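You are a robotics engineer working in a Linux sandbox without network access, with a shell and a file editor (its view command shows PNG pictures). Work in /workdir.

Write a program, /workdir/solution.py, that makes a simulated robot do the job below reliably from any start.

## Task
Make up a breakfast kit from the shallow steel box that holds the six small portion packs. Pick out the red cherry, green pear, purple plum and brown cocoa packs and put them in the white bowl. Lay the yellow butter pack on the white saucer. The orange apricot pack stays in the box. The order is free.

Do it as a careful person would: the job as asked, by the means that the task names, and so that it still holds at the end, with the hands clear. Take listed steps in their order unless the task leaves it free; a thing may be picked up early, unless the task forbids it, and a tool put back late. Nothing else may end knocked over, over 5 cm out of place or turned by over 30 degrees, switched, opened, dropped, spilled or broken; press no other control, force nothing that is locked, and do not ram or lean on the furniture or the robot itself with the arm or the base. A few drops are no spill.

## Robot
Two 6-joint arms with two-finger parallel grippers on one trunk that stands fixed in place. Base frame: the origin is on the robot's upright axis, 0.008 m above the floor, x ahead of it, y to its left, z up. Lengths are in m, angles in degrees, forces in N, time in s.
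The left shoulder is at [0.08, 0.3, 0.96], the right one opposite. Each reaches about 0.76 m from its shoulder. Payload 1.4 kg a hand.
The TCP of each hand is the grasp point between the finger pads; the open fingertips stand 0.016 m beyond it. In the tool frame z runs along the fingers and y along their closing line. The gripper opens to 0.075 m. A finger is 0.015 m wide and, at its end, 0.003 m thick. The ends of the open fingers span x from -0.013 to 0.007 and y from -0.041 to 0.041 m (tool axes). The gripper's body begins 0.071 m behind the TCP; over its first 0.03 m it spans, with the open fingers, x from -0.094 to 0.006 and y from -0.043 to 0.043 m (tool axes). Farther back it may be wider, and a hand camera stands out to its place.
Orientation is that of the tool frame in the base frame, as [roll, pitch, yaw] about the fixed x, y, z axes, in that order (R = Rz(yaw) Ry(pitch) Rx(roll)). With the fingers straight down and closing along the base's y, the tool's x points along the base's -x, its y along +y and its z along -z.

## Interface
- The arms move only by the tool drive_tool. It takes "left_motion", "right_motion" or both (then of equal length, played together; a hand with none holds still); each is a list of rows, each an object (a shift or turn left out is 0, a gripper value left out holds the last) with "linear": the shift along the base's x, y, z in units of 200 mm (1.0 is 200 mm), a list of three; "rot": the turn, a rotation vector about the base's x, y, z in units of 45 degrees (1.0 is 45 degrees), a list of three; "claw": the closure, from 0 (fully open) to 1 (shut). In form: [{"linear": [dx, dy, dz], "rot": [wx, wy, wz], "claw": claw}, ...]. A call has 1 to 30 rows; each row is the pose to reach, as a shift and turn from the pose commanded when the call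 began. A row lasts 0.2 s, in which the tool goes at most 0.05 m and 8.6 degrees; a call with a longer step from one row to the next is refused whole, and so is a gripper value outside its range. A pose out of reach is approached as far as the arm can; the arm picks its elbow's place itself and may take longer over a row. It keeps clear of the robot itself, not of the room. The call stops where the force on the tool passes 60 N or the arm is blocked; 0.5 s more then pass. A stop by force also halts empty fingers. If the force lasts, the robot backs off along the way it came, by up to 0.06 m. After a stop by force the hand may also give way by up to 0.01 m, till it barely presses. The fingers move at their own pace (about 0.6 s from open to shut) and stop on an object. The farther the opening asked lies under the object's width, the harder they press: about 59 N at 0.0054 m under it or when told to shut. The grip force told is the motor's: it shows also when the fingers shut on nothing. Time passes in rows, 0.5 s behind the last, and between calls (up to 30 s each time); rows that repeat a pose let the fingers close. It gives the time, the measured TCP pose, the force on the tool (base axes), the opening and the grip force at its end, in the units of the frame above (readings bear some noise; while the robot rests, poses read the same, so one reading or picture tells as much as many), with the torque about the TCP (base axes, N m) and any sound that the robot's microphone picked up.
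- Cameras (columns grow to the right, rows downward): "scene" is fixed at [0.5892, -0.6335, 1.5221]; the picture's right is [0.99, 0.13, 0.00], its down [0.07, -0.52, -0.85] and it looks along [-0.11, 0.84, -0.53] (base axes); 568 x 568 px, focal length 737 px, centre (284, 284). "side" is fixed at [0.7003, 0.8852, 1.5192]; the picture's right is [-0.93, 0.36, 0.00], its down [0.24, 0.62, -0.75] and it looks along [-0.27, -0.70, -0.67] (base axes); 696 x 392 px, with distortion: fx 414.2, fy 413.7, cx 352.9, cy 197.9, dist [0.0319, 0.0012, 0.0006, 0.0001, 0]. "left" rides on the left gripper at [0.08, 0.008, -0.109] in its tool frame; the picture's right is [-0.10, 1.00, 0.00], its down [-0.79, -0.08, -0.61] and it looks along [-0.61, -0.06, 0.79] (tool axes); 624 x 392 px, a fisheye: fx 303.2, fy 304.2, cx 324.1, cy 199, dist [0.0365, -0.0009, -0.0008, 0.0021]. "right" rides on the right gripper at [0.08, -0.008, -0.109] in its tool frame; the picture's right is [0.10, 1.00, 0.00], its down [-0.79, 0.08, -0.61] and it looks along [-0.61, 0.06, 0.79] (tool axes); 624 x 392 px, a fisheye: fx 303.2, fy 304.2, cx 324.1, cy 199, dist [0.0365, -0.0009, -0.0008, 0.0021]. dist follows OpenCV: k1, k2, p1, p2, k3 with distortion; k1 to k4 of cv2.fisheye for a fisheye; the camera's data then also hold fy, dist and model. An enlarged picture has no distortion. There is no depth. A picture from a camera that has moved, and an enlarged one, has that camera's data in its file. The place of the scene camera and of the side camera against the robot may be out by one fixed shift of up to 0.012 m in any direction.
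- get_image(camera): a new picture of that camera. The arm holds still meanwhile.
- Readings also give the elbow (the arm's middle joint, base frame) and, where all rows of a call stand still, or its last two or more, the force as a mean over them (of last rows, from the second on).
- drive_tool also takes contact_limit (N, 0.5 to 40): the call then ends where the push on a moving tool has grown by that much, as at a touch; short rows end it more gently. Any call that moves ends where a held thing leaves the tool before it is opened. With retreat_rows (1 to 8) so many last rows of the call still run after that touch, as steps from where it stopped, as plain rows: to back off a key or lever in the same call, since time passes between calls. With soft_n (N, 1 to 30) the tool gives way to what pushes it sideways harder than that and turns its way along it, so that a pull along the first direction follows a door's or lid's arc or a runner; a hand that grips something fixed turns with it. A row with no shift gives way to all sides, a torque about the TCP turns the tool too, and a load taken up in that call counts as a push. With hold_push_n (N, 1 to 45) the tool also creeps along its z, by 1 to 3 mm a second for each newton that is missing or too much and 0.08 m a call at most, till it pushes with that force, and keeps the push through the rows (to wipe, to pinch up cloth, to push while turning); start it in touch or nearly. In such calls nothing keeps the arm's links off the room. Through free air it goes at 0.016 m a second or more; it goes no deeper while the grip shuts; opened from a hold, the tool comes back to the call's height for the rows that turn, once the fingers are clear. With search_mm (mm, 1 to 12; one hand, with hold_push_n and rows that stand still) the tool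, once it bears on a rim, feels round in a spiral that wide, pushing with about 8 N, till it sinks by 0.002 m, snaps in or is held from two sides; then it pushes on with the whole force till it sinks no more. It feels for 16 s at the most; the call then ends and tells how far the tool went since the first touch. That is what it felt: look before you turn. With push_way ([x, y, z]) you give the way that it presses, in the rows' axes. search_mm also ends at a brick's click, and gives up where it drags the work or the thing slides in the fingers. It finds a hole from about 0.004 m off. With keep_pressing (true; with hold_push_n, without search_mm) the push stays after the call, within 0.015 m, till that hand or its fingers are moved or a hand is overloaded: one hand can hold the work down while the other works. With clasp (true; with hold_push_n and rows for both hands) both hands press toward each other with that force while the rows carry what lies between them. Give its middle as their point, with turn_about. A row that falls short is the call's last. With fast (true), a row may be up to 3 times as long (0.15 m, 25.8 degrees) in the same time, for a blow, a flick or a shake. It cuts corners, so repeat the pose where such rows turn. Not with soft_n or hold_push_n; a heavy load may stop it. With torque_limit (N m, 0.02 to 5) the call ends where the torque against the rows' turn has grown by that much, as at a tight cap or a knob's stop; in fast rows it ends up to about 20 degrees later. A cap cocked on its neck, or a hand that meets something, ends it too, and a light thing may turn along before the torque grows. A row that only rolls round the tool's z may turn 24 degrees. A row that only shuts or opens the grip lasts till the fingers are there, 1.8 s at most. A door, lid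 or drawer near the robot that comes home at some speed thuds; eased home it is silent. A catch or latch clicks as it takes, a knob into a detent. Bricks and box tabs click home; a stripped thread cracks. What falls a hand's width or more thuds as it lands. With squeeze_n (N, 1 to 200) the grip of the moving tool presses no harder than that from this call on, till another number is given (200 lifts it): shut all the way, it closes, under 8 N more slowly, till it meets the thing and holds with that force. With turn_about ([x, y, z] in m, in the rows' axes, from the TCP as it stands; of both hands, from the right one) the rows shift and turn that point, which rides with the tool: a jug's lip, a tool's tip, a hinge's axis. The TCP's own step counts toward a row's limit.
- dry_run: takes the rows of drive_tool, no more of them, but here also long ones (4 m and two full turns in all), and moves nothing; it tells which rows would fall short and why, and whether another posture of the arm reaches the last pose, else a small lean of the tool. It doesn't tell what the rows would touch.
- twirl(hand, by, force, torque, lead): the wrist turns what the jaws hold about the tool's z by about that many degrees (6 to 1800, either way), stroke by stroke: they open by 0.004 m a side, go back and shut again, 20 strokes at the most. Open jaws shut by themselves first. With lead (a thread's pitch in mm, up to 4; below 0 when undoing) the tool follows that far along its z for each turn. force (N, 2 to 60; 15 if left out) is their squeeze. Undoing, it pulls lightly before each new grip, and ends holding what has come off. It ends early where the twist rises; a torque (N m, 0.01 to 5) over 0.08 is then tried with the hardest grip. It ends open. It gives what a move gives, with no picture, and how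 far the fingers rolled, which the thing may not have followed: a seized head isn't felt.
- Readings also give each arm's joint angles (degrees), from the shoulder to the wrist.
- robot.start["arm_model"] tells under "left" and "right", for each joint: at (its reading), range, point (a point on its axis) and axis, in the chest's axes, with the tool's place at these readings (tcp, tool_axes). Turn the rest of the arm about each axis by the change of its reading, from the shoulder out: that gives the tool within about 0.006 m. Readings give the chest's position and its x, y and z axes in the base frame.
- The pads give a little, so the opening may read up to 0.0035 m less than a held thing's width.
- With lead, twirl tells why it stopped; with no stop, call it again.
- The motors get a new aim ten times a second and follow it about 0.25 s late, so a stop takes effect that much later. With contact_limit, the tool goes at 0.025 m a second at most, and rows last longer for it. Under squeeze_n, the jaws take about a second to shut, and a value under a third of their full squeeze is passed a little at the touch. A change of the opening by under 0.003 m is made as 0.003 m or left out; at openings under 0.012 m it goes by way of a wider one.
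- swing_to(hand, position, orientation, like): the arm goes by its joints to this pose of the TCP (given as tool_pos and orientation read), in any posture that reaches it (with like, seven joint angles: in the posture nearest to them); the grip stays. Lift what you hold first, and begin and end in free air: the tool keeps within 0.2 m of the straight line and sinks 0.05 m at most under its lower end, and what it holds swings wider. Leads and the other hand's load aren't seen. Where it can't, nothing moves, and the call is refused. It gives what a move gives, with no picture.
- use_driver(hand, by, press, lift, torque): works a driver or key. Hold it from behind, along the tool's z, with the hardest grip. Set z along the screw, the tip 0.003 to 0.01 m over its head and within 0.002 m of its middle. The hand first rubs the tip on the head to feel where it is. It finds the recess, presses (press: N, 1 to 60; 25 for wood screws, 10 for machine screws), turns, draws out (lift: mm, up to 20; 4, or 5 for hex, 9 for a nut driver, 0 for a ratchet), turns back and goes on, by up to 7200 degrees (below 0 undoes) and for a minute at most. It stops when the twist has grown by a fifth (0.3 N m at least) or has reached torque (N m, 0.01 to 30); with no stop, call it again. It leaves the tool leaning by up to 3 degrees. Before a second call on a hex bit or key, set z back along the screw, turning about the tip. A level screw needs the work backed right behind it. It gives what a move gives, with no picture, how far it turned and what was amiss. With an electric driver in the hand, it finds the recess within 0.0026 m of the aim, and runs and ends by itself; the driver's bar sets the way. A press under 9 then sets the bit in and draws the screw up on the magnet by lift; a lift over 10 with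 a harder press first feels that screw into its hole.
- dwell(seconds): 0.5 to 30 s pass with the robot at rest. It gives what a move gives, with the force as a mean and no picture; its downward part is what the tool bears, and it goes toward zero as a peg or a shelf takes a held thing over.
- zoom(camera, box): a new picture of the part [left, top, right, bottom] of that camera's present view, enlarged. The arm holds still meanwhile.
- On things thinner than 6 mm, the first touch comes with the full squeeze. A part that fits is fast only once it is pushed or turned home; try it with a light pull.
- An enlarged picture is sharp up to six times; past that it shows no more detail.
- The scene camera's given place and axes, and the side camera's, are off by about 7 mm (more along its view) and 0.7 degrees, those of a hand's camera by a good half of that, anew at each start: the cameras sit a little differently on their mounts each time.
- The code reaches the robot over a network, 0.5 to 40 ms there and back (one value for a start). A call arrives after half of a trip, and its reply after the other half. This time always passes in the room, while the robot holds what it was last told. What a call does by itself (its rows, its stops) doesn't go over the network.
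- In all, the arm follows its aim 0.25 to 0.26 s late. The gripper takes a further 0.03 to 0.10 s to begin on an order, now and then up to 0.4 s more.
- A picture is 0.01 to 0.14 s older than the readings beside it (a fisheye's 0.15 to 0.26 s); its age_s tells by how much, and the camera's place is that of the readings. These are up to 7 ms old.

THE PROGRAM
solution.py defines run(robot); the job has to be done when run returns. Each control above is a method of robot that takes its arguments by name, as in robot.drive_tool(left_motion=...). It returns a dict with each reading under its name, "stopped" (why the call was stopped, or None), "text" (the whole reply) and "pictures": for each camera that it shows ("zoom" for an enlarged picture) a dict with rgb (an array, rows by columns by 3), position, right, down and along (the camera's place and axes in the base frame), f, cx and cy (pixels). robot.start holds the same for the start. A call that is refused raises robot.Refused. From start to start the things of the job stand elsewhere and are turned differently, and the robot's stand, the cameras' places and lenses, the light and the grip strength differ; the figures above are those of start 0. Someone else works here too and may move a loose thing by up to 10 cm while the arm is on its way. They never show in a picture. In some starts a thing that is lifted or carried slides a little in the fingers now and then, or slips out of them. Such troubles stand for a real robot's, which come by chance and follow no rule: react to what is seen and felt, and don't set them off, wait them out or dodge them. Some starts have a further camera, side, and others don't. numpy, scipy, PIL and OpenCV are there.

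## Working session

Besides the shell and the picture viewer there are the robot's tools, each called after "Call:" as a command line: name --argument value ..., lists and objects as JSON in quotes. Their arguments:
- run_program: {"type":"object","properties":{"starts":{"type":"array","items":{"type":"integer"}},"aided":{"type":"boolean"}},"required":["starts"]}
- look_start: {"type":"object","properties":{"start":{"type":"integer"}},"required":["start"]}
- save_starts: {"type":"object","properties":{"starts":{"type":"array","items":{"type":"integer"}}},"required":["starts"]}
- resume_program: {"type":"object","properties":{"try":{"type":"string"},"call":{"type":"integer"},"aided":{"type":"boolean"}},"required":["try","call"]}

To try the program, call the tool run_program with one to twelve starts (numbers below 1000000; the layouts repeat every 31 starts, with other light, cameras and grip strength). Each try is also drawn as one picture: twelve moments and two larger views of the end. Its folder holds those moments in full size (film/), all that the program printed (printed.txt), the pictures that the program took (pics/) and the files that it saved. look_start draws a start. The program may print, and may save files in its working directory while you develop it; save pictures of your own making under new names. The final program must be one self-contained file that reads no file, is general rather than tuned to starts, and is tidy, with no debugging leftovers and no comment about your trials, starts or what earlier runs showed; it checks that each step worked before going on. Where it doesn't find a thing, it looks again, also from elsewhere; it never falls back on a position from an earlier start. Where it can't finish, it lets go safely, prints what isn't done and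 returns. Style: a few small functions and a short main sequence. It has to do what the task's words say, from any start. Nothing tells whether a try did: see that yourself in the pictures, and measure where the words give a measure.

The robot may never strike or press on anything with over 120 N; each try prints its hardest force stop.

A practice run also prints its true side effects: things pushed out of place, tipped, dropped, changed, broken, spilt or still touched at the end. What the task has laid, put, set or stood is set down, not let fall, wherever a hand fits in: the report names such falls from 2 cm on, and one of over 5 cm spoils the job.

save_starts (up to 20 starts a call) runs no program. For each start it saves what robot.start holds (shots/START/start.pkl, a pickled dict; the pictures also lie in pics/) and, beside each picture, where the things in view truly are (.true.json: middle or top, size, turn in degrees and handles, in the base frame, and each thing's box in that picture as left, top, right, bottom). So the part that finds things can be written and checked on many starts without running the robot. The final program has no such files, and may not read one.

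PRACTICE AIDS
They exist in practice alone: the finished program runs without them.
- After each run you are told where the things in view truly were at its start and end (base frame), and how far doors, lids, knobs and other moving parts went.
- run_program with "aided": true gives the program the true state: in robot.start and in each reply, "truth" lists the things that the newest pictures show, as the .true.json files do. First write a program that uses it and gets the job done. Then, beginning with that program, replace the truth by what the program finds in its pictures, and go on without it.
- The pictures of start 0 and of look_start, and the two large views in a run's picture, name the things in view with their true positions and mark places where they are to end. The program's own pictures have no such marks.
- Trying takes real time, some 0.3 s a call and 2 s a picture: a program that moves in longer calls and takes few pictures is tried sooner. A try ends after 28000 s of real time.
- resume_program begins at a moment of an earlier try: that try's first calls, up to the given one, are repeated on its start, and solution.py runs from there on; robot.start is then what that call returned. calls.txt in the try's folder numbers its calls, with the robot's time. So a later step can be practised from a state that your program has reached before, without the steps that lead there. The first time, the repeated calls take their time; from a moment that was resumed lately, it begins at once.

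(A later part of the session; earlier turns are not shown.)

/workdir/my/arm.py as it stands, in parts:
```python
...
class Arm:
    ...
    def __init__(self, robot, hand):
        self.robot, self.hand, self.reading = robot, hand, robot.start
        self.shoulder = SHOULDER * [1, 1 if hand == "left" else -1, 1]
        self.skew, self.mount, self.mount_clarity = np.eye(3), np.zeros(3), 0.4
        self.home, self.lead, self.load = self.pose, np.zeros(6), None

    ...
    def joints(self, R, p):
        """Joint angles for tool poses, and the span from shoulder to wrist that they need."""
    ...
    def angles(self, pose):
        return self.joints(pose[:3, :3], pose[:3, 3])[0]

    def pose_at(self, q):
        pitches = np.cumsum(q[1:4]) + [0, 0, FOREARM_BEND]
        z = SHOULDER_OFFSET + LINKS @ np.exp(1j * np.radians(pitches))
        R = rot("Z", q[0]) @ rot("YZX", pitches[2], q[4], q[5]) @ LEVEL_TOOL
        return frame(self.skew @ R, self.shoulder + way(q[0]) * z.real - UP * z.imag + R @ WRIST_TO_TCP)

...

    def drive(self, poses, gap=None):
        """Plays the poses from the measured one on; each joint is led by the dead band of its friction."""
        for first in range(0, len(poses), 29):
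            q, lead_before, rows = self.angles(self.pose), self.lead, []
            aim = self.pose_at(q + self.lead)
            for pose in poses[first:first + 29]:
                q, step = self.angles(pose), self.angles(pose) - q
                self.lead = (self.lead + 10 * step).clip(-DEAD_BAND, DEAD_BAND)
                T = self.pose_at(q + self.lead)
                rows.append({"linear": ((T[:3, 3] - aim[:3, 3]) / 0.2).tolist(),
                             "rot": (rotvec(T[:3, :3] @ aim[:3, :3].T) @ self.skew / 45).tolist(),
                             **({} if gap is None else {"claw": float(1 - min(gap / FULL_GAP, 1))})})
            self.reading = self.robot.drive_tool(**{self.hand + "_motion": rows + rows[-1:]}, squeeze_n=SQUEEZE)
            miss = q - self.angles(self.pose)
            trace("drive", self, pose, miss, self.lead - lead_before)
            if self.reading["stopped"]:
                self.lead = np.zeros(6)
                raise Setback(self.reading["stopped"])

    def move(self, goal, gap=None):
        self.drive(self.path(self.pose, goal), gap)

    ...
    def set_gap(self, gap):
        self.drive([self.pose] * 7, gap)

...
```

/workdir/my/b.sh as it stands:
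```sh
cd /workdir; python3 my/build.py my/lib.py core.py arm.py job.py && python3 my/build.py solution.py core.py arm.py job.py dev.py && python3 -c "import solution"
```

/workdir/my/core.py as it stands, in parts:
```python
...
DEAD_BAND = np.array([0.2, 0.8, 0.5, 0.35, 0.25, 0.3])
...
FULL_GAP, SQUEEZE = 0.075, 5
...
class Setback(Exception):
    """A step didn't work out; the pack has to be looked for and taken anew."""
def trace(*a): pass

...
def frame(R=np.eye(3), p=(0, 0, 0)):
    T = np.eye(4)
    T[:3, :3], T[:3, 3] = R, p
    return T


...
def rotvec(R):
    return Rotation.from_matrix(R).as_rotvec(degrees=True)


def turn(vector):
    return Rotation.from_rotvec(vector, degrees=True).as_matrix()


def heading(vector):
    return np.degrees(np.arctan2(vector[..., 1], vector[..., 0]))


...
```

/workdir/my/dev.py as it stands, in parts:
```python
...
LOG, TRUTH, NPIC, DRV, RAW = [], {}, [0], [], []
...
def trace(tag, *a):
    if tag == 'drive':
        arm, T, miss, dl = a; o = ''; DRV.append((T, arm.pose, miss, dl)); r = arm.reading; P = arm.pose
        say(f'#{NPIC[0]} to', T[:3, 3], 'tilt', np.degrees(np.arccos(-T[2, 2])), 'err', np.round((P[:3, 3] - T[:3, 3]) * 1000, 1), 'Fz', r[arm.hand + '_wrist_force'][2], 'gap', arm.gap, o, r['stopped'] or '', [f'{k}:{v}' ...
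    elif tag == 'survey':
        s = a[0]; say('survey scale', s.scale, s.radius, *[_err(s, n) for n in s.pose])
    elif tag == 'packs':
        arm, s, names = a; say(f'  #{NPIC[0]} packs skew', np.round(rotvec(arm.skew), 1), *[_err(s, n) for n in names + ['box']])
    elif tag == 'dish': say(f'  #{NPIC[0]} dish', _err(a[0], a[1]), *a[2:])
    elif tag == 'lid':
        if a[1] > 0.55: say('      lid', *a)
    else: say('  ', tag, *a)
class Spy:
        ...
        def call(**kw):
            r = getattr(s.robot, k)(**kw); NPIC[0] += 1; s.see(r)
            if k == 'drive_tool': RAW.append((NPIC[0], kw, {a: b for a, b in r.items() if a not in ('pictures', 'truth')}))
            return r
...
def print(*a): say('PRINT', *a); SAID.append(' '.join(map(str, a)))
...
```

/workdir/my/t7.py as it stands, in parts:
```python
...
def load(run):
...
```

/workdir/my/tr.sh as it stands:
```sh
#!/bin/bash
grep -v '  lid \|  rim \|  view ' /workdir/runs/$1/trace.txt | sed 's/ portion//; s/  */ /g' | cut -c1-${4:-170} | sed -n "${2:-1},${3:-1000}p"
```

```bash
cd /workdir/my && cat > t29.py <<'E'
import pickle,numpy as np
ALL=pickle.load(open('/tmp/all.pkl','rb'))
rows=[]
for k,(r,lead,e,S) in enumerate(ALL):
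    rz=r[:,2]-np.median(r[:,2])
    for i,s in enumerate(S[:-1]):
        hand='left'; g=s['rd'][hand+'_grip_width']; g2=S[i+1]['rd'][hand+'_grip_width']
        if len(S[i+1]['C'])==8 and g2<g-0.003 and np.abs(S[i+1]['q']-s['q']).max()<3:
            print(k,s['n'],'grasp: rz hover/entry/grasp/closed',np.round(rz[i-2:i+2]),'lead',np.round(lead[i-2:i+1,1],1),np.round(lead[i-2:i+1,2],1),'dq',np.round((S[i-1]['q']-S[i-1]['q0'])[1:3],1),np.round((s['q']-s['q0'])[1:3],1))
E
python3 t29.py
```

```text
0 16 grasp: rz hover/entry/grasp/closed [-0.  1. -1. -2.] lead [ 0.8 -0.8 -0.8] [0.5 0.5 0.5] dq [-1.1  4.9] [-0.9  6.2]
0 40 grasp: rz hover/entry/grasp/closed [ 2. -0. -3. -0.] lead [-0.8 -0.8  0.8] [0.5 0.5 0.5] dq [-1.3 10. ] [0.4 4.4]
0 62 grasp: rz hover/entry/grasp/closed [ 0.  1. -0.  0.] lead [-0.8 -0.8  0.6] [0.5 0.5 0.5] dq [-1.1 10. ] [0.1 4.6]
0 84 grasp: rz hover/entry/grasp/closed [-1.  1. -1.  0.] lead [0.2 0.8 0.8] [-0.5  0.5  0.5] dq [ 0.2 14.4] [0.4 3.8]
0 105 grasp: rz hover/entry/grasp/closed [ 1. -2. -4. -4.] lead [-0.8  0.8  0.8] [0.5 0.5 0.5] dq [1.8 8.9] [0.3 4.9]
1 16 grasp: rz hover/entry/grasp/closed [ 2.  1. -0.  2.] lead [-0.8 -0.8  0.8] [0.5 0.5 0.5] dq [-2.7 10.8] [0.2 4.3]
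1 38 grasp: rz hover/entry/grasp/closed [-1. -1. -0. -0.] lead [ 0.8 -0.8  0.8] [0.5 0.5 0.5] dq [-4.3 16.4] [0.4 4.5]
1 60 grasp: rz hover/entry/grasp/closed [-1.  1. -1.  1.] lead [ 0.8 -0.8  0.8] [-0.5  0.5  0.5] dq [-3.2 18.2] [0.1 4.1]
1 82 grasp: rz hover/entry/grasp/closed [-9. -7. -7. -6.] lead [-0.6 -0.8  0.8] [-0.5  0.5  0.5] dq [-2.3 20.5] [1.2 2.7]
1 103 grasp: rz hover/entry/grasp/closed [  2. -12. -12. -12.] lead [ 0.8 -0.8  0.8] [-0.5  0.5  0.5] dq [-2.1 15.9] [2.5 3.8]
2 16 grasp: rz hover/entry/grasp/closed [ 0.  1. -1. -0.] lead [-0.8  0.8 -0.8] [0.5 0.5 0.5] dq [0.4 3.4] [-0.5  5.2]
2 38 grasp: rz hover/entry/grasp/closed [ 1. -1. -0. -0.] lead [-0.8 -0.8  0.8] [0.5 0.5 0.5] dq [-0.6  3.2] [-0.   5.8]
2 76 grasp: rz hover/entry/grasp/closed [ 9.  1.  0. -2.] lead [ 0.8 -0.8 -0.8] [0.5 0.5 0.5] dq [-1.1  3.1] [-1.1  8.7]
2 97 grasp: rz hover/entry/grasp/closed [-4.  2.  0.  0.] lead [ 0.8 -0.8 -0.8] [-0.5  0.5  0.5] dq [-0.6 13.8] [-2.   7.5]
2 119 grasp: rz hover/entry/grasp/closed [-4.  1. -5. -1.] lead [ 0.8 -0.8 -0.8] [-0.5  0.5  0.5] dq [-2.1 17. ] [-0.5  4.1]
3 16 grasp: rz hover/entry/grasp/closed [-3.  2. -1.  1.] lead [0.8 0.8 0.8] [-0.5  0.5  0.5] dq [ 0.8 12.3] [0.1 4. ]
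3 38 grasp: rz hover/entry/grasp/closed [-1.  0. -1. -1.] lead [0.8 0.8 0.8] [-0.5  0.5  0.5] dq [2.1 9.8] [0.4 4.6]
3 61 grasp: rz hover/entry/grasp/closed [-1.  1. -0.  2.] lead [-0.8  0.8  0.8] [0.5 0.5 0.5] dq [ 2.2 11. ] [1.4 2.4]
3 83 grasp: rz hover/entry/grasp/closed [7. 4. 4. 4.] lead [-0.8 -0.8  0.1] [0.5 0.5 0.5] dq [-1.9 15.5] [-0.3  6.6]
3 117 grasp: rz hover/entry/grasp/closed [2. 2. 0. 0.] lead [-0.8  0.8 -0.8] [0.5 0.5 0.5] dq [4.7 2.8] [-1.1  7.4]
4 16 grasp: rz hover/entry/grasp/closed [ 3.  0. -0.  0.] lead [0.8 0.8 0.8] [0.5 0.5 0.5] dq [ 0.9 10. ] [1.3 3.6]
4 38 grasp: rz hover/entry/grasp/closed [-1.  1. -0.  2.] lead [-0.8  0.8  0.8] [0.5 0.5 0.5] dq [ 0.7 10.2] [0.8 3. ]
4 60 grasp: rz hover/entry/grasp/closed [ 0. -0. -0.  0.] lead [-0.8  0.8  0.8] [0.5 0.5 0.5] dq [ 0.4 11.5] [1.  3.8]
4 82 grasp: rz hover/entry/grasp/closed [-2.  4.  3.  5.] lead [ 0.8 -0.8  0.8] [-0.5  0.5  0.5] dq [-1.4 15.7] [0.7 2.6]
4 104 grasp: rz hover/entry/grasp/closed [3. 4. 1. 2.] lead [ 0.8  0.8 -0.8] [0.5 0.5 0.5] dq [2.  5.2] [-1.7  7.7]
```

```bash
cd /workdir && my/tr.sh 012_start9 1 1000 200 | awk '/^#7[6-9] |^ #7[6-9] /{p=1} /^#86 /{p=0} /^#97 |^ #97 /{p=1} /^#107 /{p=0} p'; echo; my/tr.sh 012_start23 1 1000 200 | grep -B12 -A1 "PRINT plum"; echo;  my/tr.sh 012_start24 1 1000 200 | grep -B14 -A1 "PRINT butter"
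```

```text
#76 to [0.58 0.146 1.002] tilt 32.7 err [ 1.8 -1.6 1.2] Fz 1.7 gap 0.075 
 follow ['cocoa', 'apricot', 'butter'] -0.479 [-4.213 4.296 1.532]
 #77 packs skew [ 0.6 -1.7 0. ] coc [ 2 0 -3] apr [ 3 -1 -3] but [ 3 0 -4] box [ 2 1 -3]
 grasp cocoa 1.42 hit=0 side=2 sw=0 lean=0 tilt=42.5 back=0 bias=0 room=7 span=0.489
#78 to [0.642 0.128 0.961] tilt 42.5 err [-2.1 1.2 -7.5] Fz 2.7 gap 0.048 
#79 to [0.642 0.128 0.961] tilt 42.5 err [ 2. -0.7 14.3] Fz -1.1 gap 0.048 
 follow ['cocoa', 'butter'] -0.138 [ 0.615 -0.337 0.606]
 #80 packs skew [ 0.5 -1.4 0. ] coc [ 3 0 -2] but [ 4 0 -3] box [ 3 0 -2]
#81 to [0.649 0.126 0.903] tilt 42.5 err [-1.8 0.8 -1.4] Fz 0.4 gap 0.048 
#82 to [0.649 0.126 0.881] tilt 42.5 err [ 2. 0.8 -0.4] Fz 2.1 gap 0.048 
 TRUE butter [0.67, 0.214, 0.875] 174 0 was [0.667, 0.215, 0.875]
#83 to [0.651 0.127 0.881] tilt 42.6 err [ 2.3 0.3 -0.2] Fz 1.5 gap 0.034 
 TRUE cocoa [0.65, 0.127, 0.883] 174 3 was [0.66, 0.124, 0.876]
#84 to [0.649 0.126 0.903] tilt 42.5 err [ -6.2 1.4 -13. ] Fz -3.4 gap 0.034 
 release cocoa 3.23 az=0 tilt=47.5 lean=0 near=0 fall=0.279 slant=4.33 height=52.9 span=0.393
 TRUE cocoa [0.646, 0.127, 0.957] 174 2 was [0.65, 0.127, 0.883]
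#85 to [0.636 0.129 0.957] tilt 40.6 err [ 1.9 -1.3 5.6] Fz 0 gap 0.034 
 TRUE cocoa [0.584, 0.349, 0.953] -173 4 was [0.646, 0.127, 0.957]
#97 to [0.593 0.227 0.997] tilt 32.3 err [ 2.2 3.1 -1.5] Fz 2 gap 0.075 
 follow ['butter'] 0.203 [-0.082 -0.802 -2.196]
 #98 packs skew [ 0.6 -1.3 0. ] but [ 3 1 -4] box [ 4 1 -4]
 grasp butter 1.87 hit=0.258 side=2 sw=0 lean=0 tilt=40 back=0 bias=0 room=5 span=0.49
#99 to [0.654 0.217 0.961] tilt 40 err [-1.4 -1. -5. ] Fz 4 gap 0.0448 
#100 to [0.654 0.217 0.959] tilt 40 err [-1. 0.7 6.2] Fz -2.7 gap 0.0448 
 follow ['butter'] -0.117 [ 0.423 -0.043 1.607]
 #101 packs skew [ 0.6 -1.1 0. ] but [ 4 1 -3] box [ 4 1 -2]
#102 to [0.662 0.216 0.903] tilt 40 err [ 2.2 -2. 14.6] Fz -0.1 gap 0.0448 
 TRUE butter [0.675, 0.214, 0.875] 173 0 was [0.67, 0.214, 0.875]
 TRUE fruit pan [0.629, 0.129, 0.879] -97 0 was [0.625, 0.128, 0.879]
#103 to [0.662 0.216 0.881] tilt 40 err [ 8.5 -0.7 -0.6] Fz 4.9 gap 0.0448 
#104 to [0.671 0.215 0.88 ] tilt 41.4 err [1.4 1.1 0. ] Fz 3.5 gap 0.0342 
 TRUE butter [0.654, 0.218, 0.878] 173 4 was [0.676, 0.214, 0.875]
#105 to [0.662 0.216 0.903] tilt 40 err [-11.8 1.6 -17.8] Fz -3.5 gap 0.0342 
 release butter 1.32 az=0 tilt=55 lean=0 near=0 fall=0 slant=13.3 height=17.3 span=0.493
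 TRUE butter [0.654, 0.217, 0.93] 173 4 was [0.654, 0.218, 0.878]
#106 to [0.65 0.218 0.931] tilt 36.5 err [ 0.1 -0.4 5.1] Fz -2.5 gap 0.0342 
 TRUE butter [0.602, -0.106, 0.919] 142 14 was [0.654, 0.217, 0.93]

 follow ['apricot'] 0.252 [0.008 0.072 0.569]
 #58 packs skew [ 0.7 1.6 -0. ] plu [ 0 -2 4] apr [3 1 4] box [0 0 3]
 grasp plum 0.675 hit=0 side=2 sw=0 lean=0 tilt=20 back=0 bias=0 room=7 span=0.495
#59 to [0.553 0.142 0.963] tilt 20.2 err [ 0.2 0.3 -0.7] Fz -3.1 gap 0.048 
#60 to [0.56 0.168 0.963] tilt 20 err [-0.2 -0.2 -4.1] Fz -4.3 gap 0.048 
#61 to [0.577 0.163 0.918] tilt 20 err [-1.5 -0.8 -4.2] Fz -1.8 gap 0.048 
 follow ['plum'] -0.212 [ 0.965 -0.733 -0.895]
 #62 packs skew [0.5 1.1 0. ] plu [ 1 -3 3] box [1 0 3]
#63 to [0.578 0.163 0.904] tilt 20 err [ 0.3 0.3 -5.1] Fz 1.4 gap 0.048 
#64 to [0.578 0.163 0.882] tilt 20 err [ 0.9 -0.1 10.5] Fz 0.7 gap 0.048 
#65 to [0.579 0.163 0.893] tilt 20.7 err [0. 0. 0.] Fz 1.5 gap 0.048 
#66 to [0.578 0.163 0.904] tilt 20 err [ 0.3 -0.7 1.6] Fz -1.9 gap 0.048 
PRINT plum: the fingers didn't get hold of it
#67 to [0.56 0.167 0.962] tilt 20.6 err [ 1.9 -0.8 5.5] Fz -0.5 gap 0.048 

#97 to [0.605 0.184 1.008] tilt 34.4 err [-0.5 0.5 3. ] Fz -0.8 gap 0.042 
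 #98 dish sau [-5 -4 7] [-31.289 -16.445 0. ] 0.955 -0.319 47.7
#99 to [0.599 0.466 1.006] tilt 34.8 err [ 4.1 -1.1 -8.5] Fz -4.2 gap 0.075 
 follow ['butter'] -0.0378 [ 0.237 1.681 -3.282]
 #100 packs skew [-0.8 2. -0. ] but [3 5 5] box [2 4 5]
 grasp butter 2.22 hit=0.401 side=2 sw=0 lean=0 tilt=45 back=0 bias=0 room=3 span=0.493
#101 to [0.661 0.489 0.972] tilt 45 err [-2.5 2.2 5.7] Fz -2.1 gap 0.042 
#102 to [0.661 0.489 0.971] tilt 45 err [-2.4 -0.8 0.1] Fz -2.2 gap 0.0389 
 follow ['butter'] -0.341 [ 0.271 -3.407 4.253]
 #103 packs skew [-0.9 2.4 -0. ] but [4 1 9] box [2 0 9]
#104 to [0.67 0.489 0.917] tilt 45 err [ -0.7 -1.3 -13.2] Fz -0.3 gap 0.0389 
#105 to [0.67 0.489 0.895] tilt 45 err [0.6 1.7 9.5] Fz 0.2 gap 0.0389 
#106 to [0.671 0.49 0.904] tilt 45.8 err [0. 0. 0.] Fz -0.1 gap 0.0389 
#107 to [0.67 0.489 0.917] tilt 45 err [3.3 0.2 7.8] Fz -2.5 gap 0.0389 
PRINT butter: the fingers didn't get hold of it
#108 to [0.667 0.487 0.976] tilt 46.2 err [ 0.6 -0.9 -0.9] Fz -1.7 gap 0.0389 
```

```bash
cd /workdir && cp my/arm.py my/arm_old.py && python3 - <<'E'
s=open('my/arm.py').read()
old=s[s.index('    def drive(self, poses, gap=None):'):s.index('    def move(self, goal, gap=None):')]
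new='''    def led(self, q):
        """The aim, as the robot reads poses, that pulls the joints to these angles against their friction."""
        pose = self.pose_at(q + self.lead)
        return frame(self.skew.T @ pose[:3, :3], pose[:3, 3])

    def play(self, aims, gap):
        """One call. The aim that it leaves is put right by the reading: a little each time, fully after a stop."""
        claw = {} if gap is None else {"claw": float(1 - min(gap / FULL_GAP, 1))}
        rows = [{"linear": ((T - self.aim)[:3, 3] / 0.2).tolist(),
                 "rot": (rotvec(T[:3, :3] @ self.aim[:3, :3].T) / 45).tolist(), **claw} for T in aims]
        self.reading = self.robot.drive_tool(**{self.hand + "_motion": rows + rows[-1:]}, squeeze_n=SQUEEZE)
        stopped = self.reading["stopped"]
        self.lead = self.lead * (not stopped)
        trace("drive", self, aims[-1])
        self.aim = between(aims[-1], self.led(self.angles(self.pose)), 1 if stopped else 0.12)
        if stopped:
            raise Setback(stopped)

    def drive(self, poses, gap=None):
        """Goes through the poses; the first row takes up the slack of the joints."""
        for first in range(0, len(poses), 28):
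            q, aims = self.angles(self.pose), []
            for pose in poses[first:first + 28]:
                q, step = self.angles(pose), self.angles(pose) - q
                self.lead = (self.lead + 10 * step).clip(-DEAD_BAND, DEAD_BAND)
                aims.append(self.led(q))
            self.play([between(self.aim, aims[0], 0.5), *aims], gap)

'''
s=s.replace(old,new)
s=s.replace("self.drive([self.pose] * 7, gap)","self.play([self.aim] * 7, gap)")
s=s.replace("self.home, self.lead, self.load = self.pose, np.zeros(6), None","self.home, self.aim, self.lead, self.load = self.pose, self.pose, np.zeros(6), None")
open('my/arm.py','w').write(s)
s=open('my/core.py').read()
s=s.replace('''def heading(vector):''','''def between(A, B, share):
    return frame(turn(share * rotvec(B[:3, :3] @ A[:3, :3].T)) @ A[:3, :3], (A + share * (B - A))[:3, 3])


def heading(vector):''')
open('my/core.py','w').write(s)
s=open('my/dev.py').read()
s=s.replace("arm, T, miss, dl = a; o = ''; DRV.append((T, arm.pose, miss, dl));","arm, A = a; o = ''; T = arm.pose_at(arm.angles(frame(arm.skew @ A[:3, :3], A[:3, 3])) - arm.lead); DRV.append((T, arm.pose, arm.lead, arm.gap, NPIC[0]));")
open('my/dev.py','w').write(s)
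E
sh my/b.sh && cat > my/t25.py <<'E'
import pickle,glob,sys,numpy as np
np.set_printoptions(precision=1,suppress=True,linewidth=200)
for f in sorted(glob.glob('/workdir/runs/%s*/drv.pkl'%sys.argv[1])):
    D=pickle.load(open(f,'rb')); e=np.array([(d[1]-d[0])[:3,3] for d in D])*1000
    g=[i for i in range(len(D)-1) if D[i+1][3]<D[i][3]-0.003 and np.linalg.norm((D[i+1][1]-D[i][1])[:3,3])<0.006 and D[i+1][3]<0.046]
    print(f.split('/')[3],len(D),'rms',np.sqrt((e**2).mean(0)),'max',np.abs(e).max(0),'entry',np.round(e[np.array(g)-1,2]),'grasp',np.round(e[g,2]))
    if len(sys.argv)>2: print(' '.join('%d'%v for v in np.round(e[:,2])))
E
```

```text
(no output)
```

Call:
run_program --starts '[9,3,4,5]' --aided true

```text
start 9: the program ran to its end; ended at 178 s after 119 calls; force stops 0; side effects: none; picture: runs/013_start9/film.png
truly, at the start (base frame, m): cherry portion middle [0.591, 0.212, 0.875], turned 175.0 degrees; cereal bowl middle [0.586, 0.368, 0.893], turned 73.0 degrees; pear portion middle [0.583, 0.132, 0.875], turned 175.0 degrees; plum portion middle [0.575, 0.053, 0.875], turned 175.0 degrees; cocoa portion middle [0.658, 0.125, 0.875], turned 175.0 degrees; butter portion middle [0.666, 0.215, 0.875], turned 175.0 degrees; saucer middle [0.605, -0.113, 0.874], turned 89.0 degrees; probe thermometer middle [0.518, -0.421, 0.875], turned -95.0 degrees; probe thermometer switch middle [0.482, -0.526, 0.873], turned to -0.0 degrees (shut 0.0, open 44.0); fruit pan middle [0.623, 0.129, 0.879], turned -95.0 degrees; ice maker switch middle [0.678, -0.299, 0.944], turned to -0.0 degrees (shut 0.0, open 44.0); salad counter top drawer middle [0.626, -0.434, 0.681], slid to 0.0 (shut 0.0, open 0.46); egg middle [0.624, 0.558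, 0.887], turned 179.0 degrees; apricot portion middle [0.649, 0.036, 0.875], turned 175.0 degrees; egg middle [0.684, 0.542, 0.888], turned 174.0 degrees; egg middle [0.632, 0.633, 0.887], turned 179.0 degrees
truly, at the end (base frame, m): cherry portion middle [0.581, 0.386, 0.885], turned -165.0 degrees; cereal bowl middle [0.585, 0.369, 0.893], turned 73.0 degrees; pear portion middle [0.59, 0.353, 0.885], turned -165.0 degrees; plum portion middle [0.581, 0.387, 0.9], turned -173.0 degrees; cocoa portion middle [0.592, 0.344, 0.9], turned -164.0 degrees; butter portion middle [0.597, -0.106, 0.88], turned 143.0 degrees; saucer middle [0.605, -0.113, 0.874], turned 89.0 degrees; probe thermometer middle [0.518, -0.421, 0.875], turned -95.0 degrees; probe thermometer switch middle [0.482, -0.526, 0.873], turned to -0.0 degrees (shut 0.0, open 44.0); ice maker switch middle [0.678, -0.299, 0.944], turned to -0.0 degrees (shut 0.0, open 44.0); fruit pan middle [0.624, 0.128, 0.879], turned -96.0 degrees; salad counter top drawer middle [0.626, -0.434, 0.681], slid to 0.0 (shut 0.0, open 0.46); egg middle [0.624, 0.558, 0.887], turned 179.0 degrees; apricot portion middle [0.65, 0.035, 0.875], turned 174.0 degrees; egg middle [0.684, 0.542, 0.888], turned 174.0 degrees; egg middle [0.632, 0.633, 0.887], turned 179.0 degrees
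truly, parts that move: probe thermometer switch turns from 0 (shut) to 44 (open) degrees: -0 at the start, -0 to -0 on the way, -0 at the end; ice maker switch turns from 0 (shut) to 44 (open) degrees: -0 at the start, -0 to -0 on the way, -0 at the end; salad counter top drawer slides from 0 (shut) to 460 (open) mm: 0 at the start, 0 to 0 on the way, 0 at the end; plate warmer door turns from 0 (shut) to 100 (open) degrees: 0 at the start, 0 to 0 on the way, 0 at the end; plate warmer dial turns from 0 (shut) to 180 (open) degrees: 0 at the start, 0 to 0 on the way, 0 at the end; ice maker lid turns from 0 (shut) to 100 (open) degrees: -0 at the start, -0 to -0 on the way, -0 at the end
 1 ['done']

start 3: the program ran to its end; ended at 185 s after 119 calls; force stops 0; side effects: none; picture: runs/013_start3/film.png
truly, at the start (base frame, m): cherry portion middle [0.598, 0.438, 0.871], turned 179.0 degrees; cereal bowl middle [0.583, 0.589, 0.889], turned -9.0 degrees; pear portion middle [0.597, 0.358, 0.871], turned 179.0 degrees; plum portion middle [0.595, 0.278, 0.871], turned 179.0 degrees; cocoa portion middle [0.672, 0.356, 0.871], turned 179.0 degrees; butter portion middle [0.673, 0.446, 0.871], turned 179.0 degrees; saucer middle [0.608, 0.123, 0.869], turned -170.0 degrees; probe thermometer middle [0.573, -0.199, 0.871], turned -91.0 degrees; blending pot middle [0.648, -0.473, 0.915], turned 179.0 degrees; salad counter top drawer middle [0.682, -0.204, 0.677], slid to 0.0 (shut 0.0, open 0.46); ice maker switch middle [0.723, -0.065, 0.94], turned to -0.0 degrees (shut 0.0, open 44.0); egg middle [0.606, 0.786, 0.883], turned -177.0 degrees
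truly, at the end (base frame, m): cherry portion middle [0.577, 0.607, 0.881], turned -159.0 degrees; cereal bowl middle [0.584, 0.591, 0.889], turned -10.0 degrees; pear portion middle [0.591, 0.575, 0.881], turned -157.0 degrees; plum portion middle [0.567, 0.605, 0.896], turned -159.0 degrees; cocoa portion middle [0.584, 0.57, 0.896], turned -162.0 degrees; butter portion middle [0.598, 0.126, 0.876], turned 161.0 degrees; saucer middle [0.608, 0.123, 0.869], turned -170.0 degrees; probe thermometer switch middle [0.545, -0.306, 0.869], turned to -0.0 degrees (shut 0.0, open 44.0); probe thermometer middle [0.573, -0.199, 0.871], turned -91.0 degrees; blending pot middle [0.648, -0.473, 0.915], turned 179.0 degrees; salad counter top drawer middle [0.682, -0.204, 0.677], slid to 0.0 (shut 0.0, open 0.46); ice maker switch middle [0.723, -0.065, 0.94], turned to -0.0 degrees (shut 0.0, open 44.0)
truly, parts that move: salad counter top drawer slides from 0 (shut) to 460 (open) mm: 0 at the start, 0 to 0 on the way, 0 at the end; ice maker switch turns from 0 (shut) to 44 (open) degrees: -0 at the start, -0 to -0 on the way, -0 at the end; plate warmer door turns from 0 (shut) to 100 (open) degrees: 0 at the start, 0 to 0 on the way, 0 at the end; plate warmer dial turns from 0 (shut) to 180 (open) degrees: 0 at the start, 0 to 0 on the way, 0 at the end; ice maker lid turns from 0 (shut) to 100 (open) degrees: -0 at the start, -0 to -0 on the way, -0 at the end; probe thermometer switch turns from 0 (shut) to 44 (open) degrees: -0 at the start, -0 to -0 on the way, -0 at the end
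 1 ['done']

start 4: the program ran to its end; ended at 183 s after 119 calls; force stops 0; side effects: none; picture: runs/013_start4/film.png
truly, at the start (base frame, m): cherry portion middle [0.546, 0.328, 0.87], turned -175.0 degrees; cereal bowl middle [0.563, 0.494, 0.888], turned 74.0 degrees; pear portion middle [0.553, 0.248, 0.87], turned -175.0 degrees; plum portion middle [0.56, 0.168, 0.87], turned -175.0 degrees; cocoa portion middle [0.628, 0.255, 0.87], turned -175.0 degrees; butter portion middle [0.62, 0.344, 0.87], turned -175.0 degrees; saucer middle [0.582, 0.018, 0.87], turned 85.0 degrees; probe thermometer middle [0.591, -0.308, 0.87], turned -85.0 degrees; egg middle [0.515, 0.674, 0.882], turned -171.0 degrees; egg middle [0.509, 0.748, 0.882], turned -170.0 degrees; egg pan middle [0.547, 0.737, 0.884], turned -85.0 degrees; egg middle [0.502, 0.824, 0.882], turned -171.0 degrees; ice maker switch middle [0.726, -0.158, 0.939], turned to -0.0 degrees (shut 0.0, open 44.0); egg middle [0.577, 0.669, 0.883], turned -176.0 degrees; salad counter top drawer middle [0.7, -0.301, 0.676], slid to 0.0 (shut 0.0, open 0.46); egg middle [0.57, 0.744, 0.883], turned -176.0 degrees
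truly, at the end (base frame, m): cherry portion middle [0.557, 0.51, 0.88], turned -159.0 degrees; cereal bowl middle [0.563, 0.494, 0.888], turned 73.0 degrees; pear portion middle [0.57, 0.478, 0.88], turned -159.0 degrees; plum portion middle [0.559, 0.514, 0.895], turned -158.0 degrees; cocoa portion middle [0.57, 0.47, 0.895], turned -159.0 degrees; butter portion middle [0.584, 0.015, 0.876], turned 152.0 degrees; saucer middle [0.582, 0.017, 0.87], turned 86.0 degrees; probe thermometer middle [0.591, -0.308, 0.87], turned -85.0 degrees; egg middle [0.515, 0.674, 0.882], turned -171.0 degrees; egg middle [0.509, 0.748, 0.882], turned -170.0 degrees; ice maker switch middle [0.726, -0.158, 0.939], turned to -0.0 degrees (shut 0.0, open 44.0); salad counter top drawer middle [0.7, -0.301, 0.676], slid to 0.0 (shut 0.0, open 0.46); egg pan middle [0.547, 0.737, 0.884], turned -85.0 degrees; egg middle [0.502, 0.824, 0.882], turned -171.0 degrees; egg middle [0.577, 0.669, 0.883], turned -176.0 degrees; egg middle [0.57, 0.744, 0.883], turned -176.0 degrees
truly, parts that move: ice maker switch turns from 0 (shut) to 44 (open) degrees: -0 at the start, -0 to -0 on the way, -0 at the end; salad counter top drawer slides from 0 (shut) to 460 (open) mm: 0 at the start, 0 to 0 on the way, 0 at the end; plate warmer door turns from 0 (shut) to 100 (open) degrees: 0 at the start, 0 to 0 on the way, 0 at the end; plate warmer dial turns from 0 (shut) to 180 (open) degrees: 0 at the start, 0 to 0 on the way, 0 at the end; ice maker lid turns from 0 (shut) to 100 (open) degrees: -0 at the start, -0 to -0 on the way, -0 at the end
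 1 ['done']

start 5: the program ran to its end; ended at 180 s after 118 calls; force stops 0; side effects: none; picture: runs/013_start5/film.png
truly, at the start (base frame, m): cherry portion middle [0.564, 0.36, 0.862], turned -178.0 degrees; cereal bowl middle [0.562, 0.517, 0.88], turned 87.0 degrees; pear portion middle [0.567, 0.28, 0.862], turned -178.0 degrees; plum portion middle [0.57, 0.2, 0.862], turned -178.0 degrees; cocoa portion middle [0.642, 0.283, 0.862], turned -178.0 degrees; butter portion middle [0.639, 0.373, 0.862], turned -178.0 degrees; saucer middle [0.595, 0.041, 0.861], turned 101.0 degrees; probe thermometer switch middle [0.552, -0.386, 0.86], turned to -0.0 degrees (shut 0.0, open 44.0); probe thermometer middle [0.574, -0.277, 0.862], turned -88.0 degrees; salad counter top drawer middle [0.683, -0.276, 0.668], slid to 0.0 (shut 0.0, open 0.46); blending pot middle [0.664, -0.547, 0.906], turned -178.0 degrees; ice maker switch middle [0.717, -0.135, 0.931], turned to -0.0 degrees (shut 0.0, open 44.0); egg middle [0.552, 0.708, 0.874], turned -174.0 degrees; egg middle [0.55, 0.783, 0.874], turned -173.0 degrees; egg pan middle [0.588, 0.769, 0.876], turned -88.0 degrees; egg middle [0.547, 0.858, 0.874], turned -174.0 degrees
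truly, at the end (base frame, m): cherry portion middle [0.557, 0.534, 0.872], turned -153.0 degrees; cereal bowl middle [0.562, 0.517, 0.88], turned 87.0 degrees; pear portion middle [0.569, 0.502, 0.872], turned -151.0 degrees; plum portion middle [0.557, 0.536, 0.886], turned -159.0 degrees; cocoa portion middle [0.581, 0.502, 0.886], turned -147.0 degrees; butter portion middle [0.59, 0.042, 0.867], turned 152.0 degrees; saucer middle [0.596, 0.041, 0.861], turned 101.0 degrees; probe thermometer middle [0.574, -0.277, 0.862], turned -88.0 degrees; salad counter top drawer middle [0.683, -0.276, 0.668], slid to 0.0 (shut 0.0, open 0.46); blending pot middle [0.664, -0.547, 0.906], turned -178.0 degrees; ice maker switch middle [0.717, -0.135, 0.931], turned to -0.0 degrees (shut 0.0, open 44.0); egg middle [0.552, 0.708, 0.874], turned -174.0 degrees; egg middle [0.55, 0.783, 0.874], turned -173.0 degrees; egg pan middle [0.588, 0.769, 0.876], turned -88.0 degrees; egg middle [0.547, 0.858, 0.874], turned -174.0 degrees; egg middle [0.613, 0.7, 0.875], turned -179.0 degrees
truly, parts that move: probe thermometer switch turns from 0 (shut) to 44 (open) degrees: -0 at the start, -0 to -0 on the way, -0 at the end; salad counter top drawer slides from 0 (shut) to 460 (open) mm: 0 at the start, 0 to 0 on the way, 0 at the end; ice maker switch turns from 0 (shut) to 44 (open) degrees: -0 at the start, -0 to -0 on the way, -0 at the end; plate warmer door turns from 0 (shut) to 100 (open) degrees: 0 at the start, 0 to 0 on the way, 0 at the end; plate warmer dial turns from 0 (shut) to 180 (open) degrees: 0 at the start, 0 to 0 on the way, 0 at the end; ice maker lid turns from 0 (shut) to 100 (open) degrees: -0 at the start, -0 to -0 on the way, -0 at the end
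 1 ['done']
```

```bash
cd /workdir; python3 my/t25.py 013 v; grep -c hidden runs/01[23]*/trace.txt
```

```text
013_start3 83 rms [1.3 0.9 2.6] max [4.5 2.5 7.2] entry [-3.  1.  2.  7.  1.] grasp [ 1.  1. -0. -0.  2.]
1 -1 -2 -2 -1 -1 -3 1 1 -1 -2 -5 -3 2 1 -5 1 0 2 -6 1 2 1 1 0 -1 -1 0 0 6 5 -2 -4 0 -2 -4 0 2 2 0 -1 -2 0 2 -4 -3 -3 3 -4 1 7 -2 -2 -1 7 0 0 -7 -4 -1 2 1 -1 3 1 4 3 -1 -3 1 2 2 -1 -2 -1 -1 -1 -1 3 3 1 3 2
013_start4 83 rms [1.5 1.  3. ] max [ 6.2  2.7 13. ] entry [-2. -0. -2. -2. -1.] grasp [1. 0. 3. 2. 1.]
2 -4 2 -1 -1 -2 1 0 4 -1 -1 -13 -1 -1 1 1 3 0 -2 -1 0 0 0 0 -1 1 10 -4 2 1 -1 1 -1 -3 1 -3 -2 -2 3 0 -1 -3 0 -2 3 2 1 1 -2 -2 5 -7 5 -2 2 2 -3 2 2 -3 -1 -1 1 1 0 0 1 -11 -2 -1 1 1 2 1 -1 -1 4 3 0 3 -5 -1 2
013_start5 82 rms [1.1 1.1 2.5] max [ 3.1  3.2 10.6] entry [ 1. -1. -1. -0.  1.] grasp [-0.  2.  1.  2.  2.]
0 -2 -1 -1 -1 -1 1 0 0 -6 0 0 -2 -1 -1 2 -1 0 1 1 -3 -1 2 1 2 0 -3 1 2 1 1 1 6 0 -1 0 -3 -1 1 1 -1 0 0 -2 2 0 0 0 -1 0 -3 2 -6 0 2 2 -4 0 -1 -4 1 1 3 5 -3 0 -11 1 1 2 2 2 1 6 -3 2 2 1 7 -2 -2 2
013_start9 83 rms [1.3 1.2 3. ] max [3.2 3.7 9.7] entry [-2. -0.  1. -3.  1.] grasp [ 1.  0.  1. -0.  5.]
0 -1 -3 -2 -2 -2 -2 1 1 -2 -1 4 2 -3 -3 0 1 0 1 5 -6 4 0 0 0 -5 -3 0 -1 2 2 1 1 0 0 4 0 -3 1 1 1 -6 -3 -1 0 0 -1 0 0 -1 0 4 -3 8 -3 0 0 -8 -10 0 0 0 0 3 0 -2 3 0 6 1 5 4 3 -2 -8 -4 6 5 3 -2 0 0 1
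runs/012_start2/trace.txt:0
runs/012_start23/trace.txt:0
runs/012_start24/trace.txt:0
runs/012_start27/trace.txt:0
runs/012_start9/trace.txt:1
runs/013_start3/trace.txt:0
runs/013_start4/trace.txt:0
runs/013_start5/trace.txt:0
runs/013_start9/trace.txt:0
```

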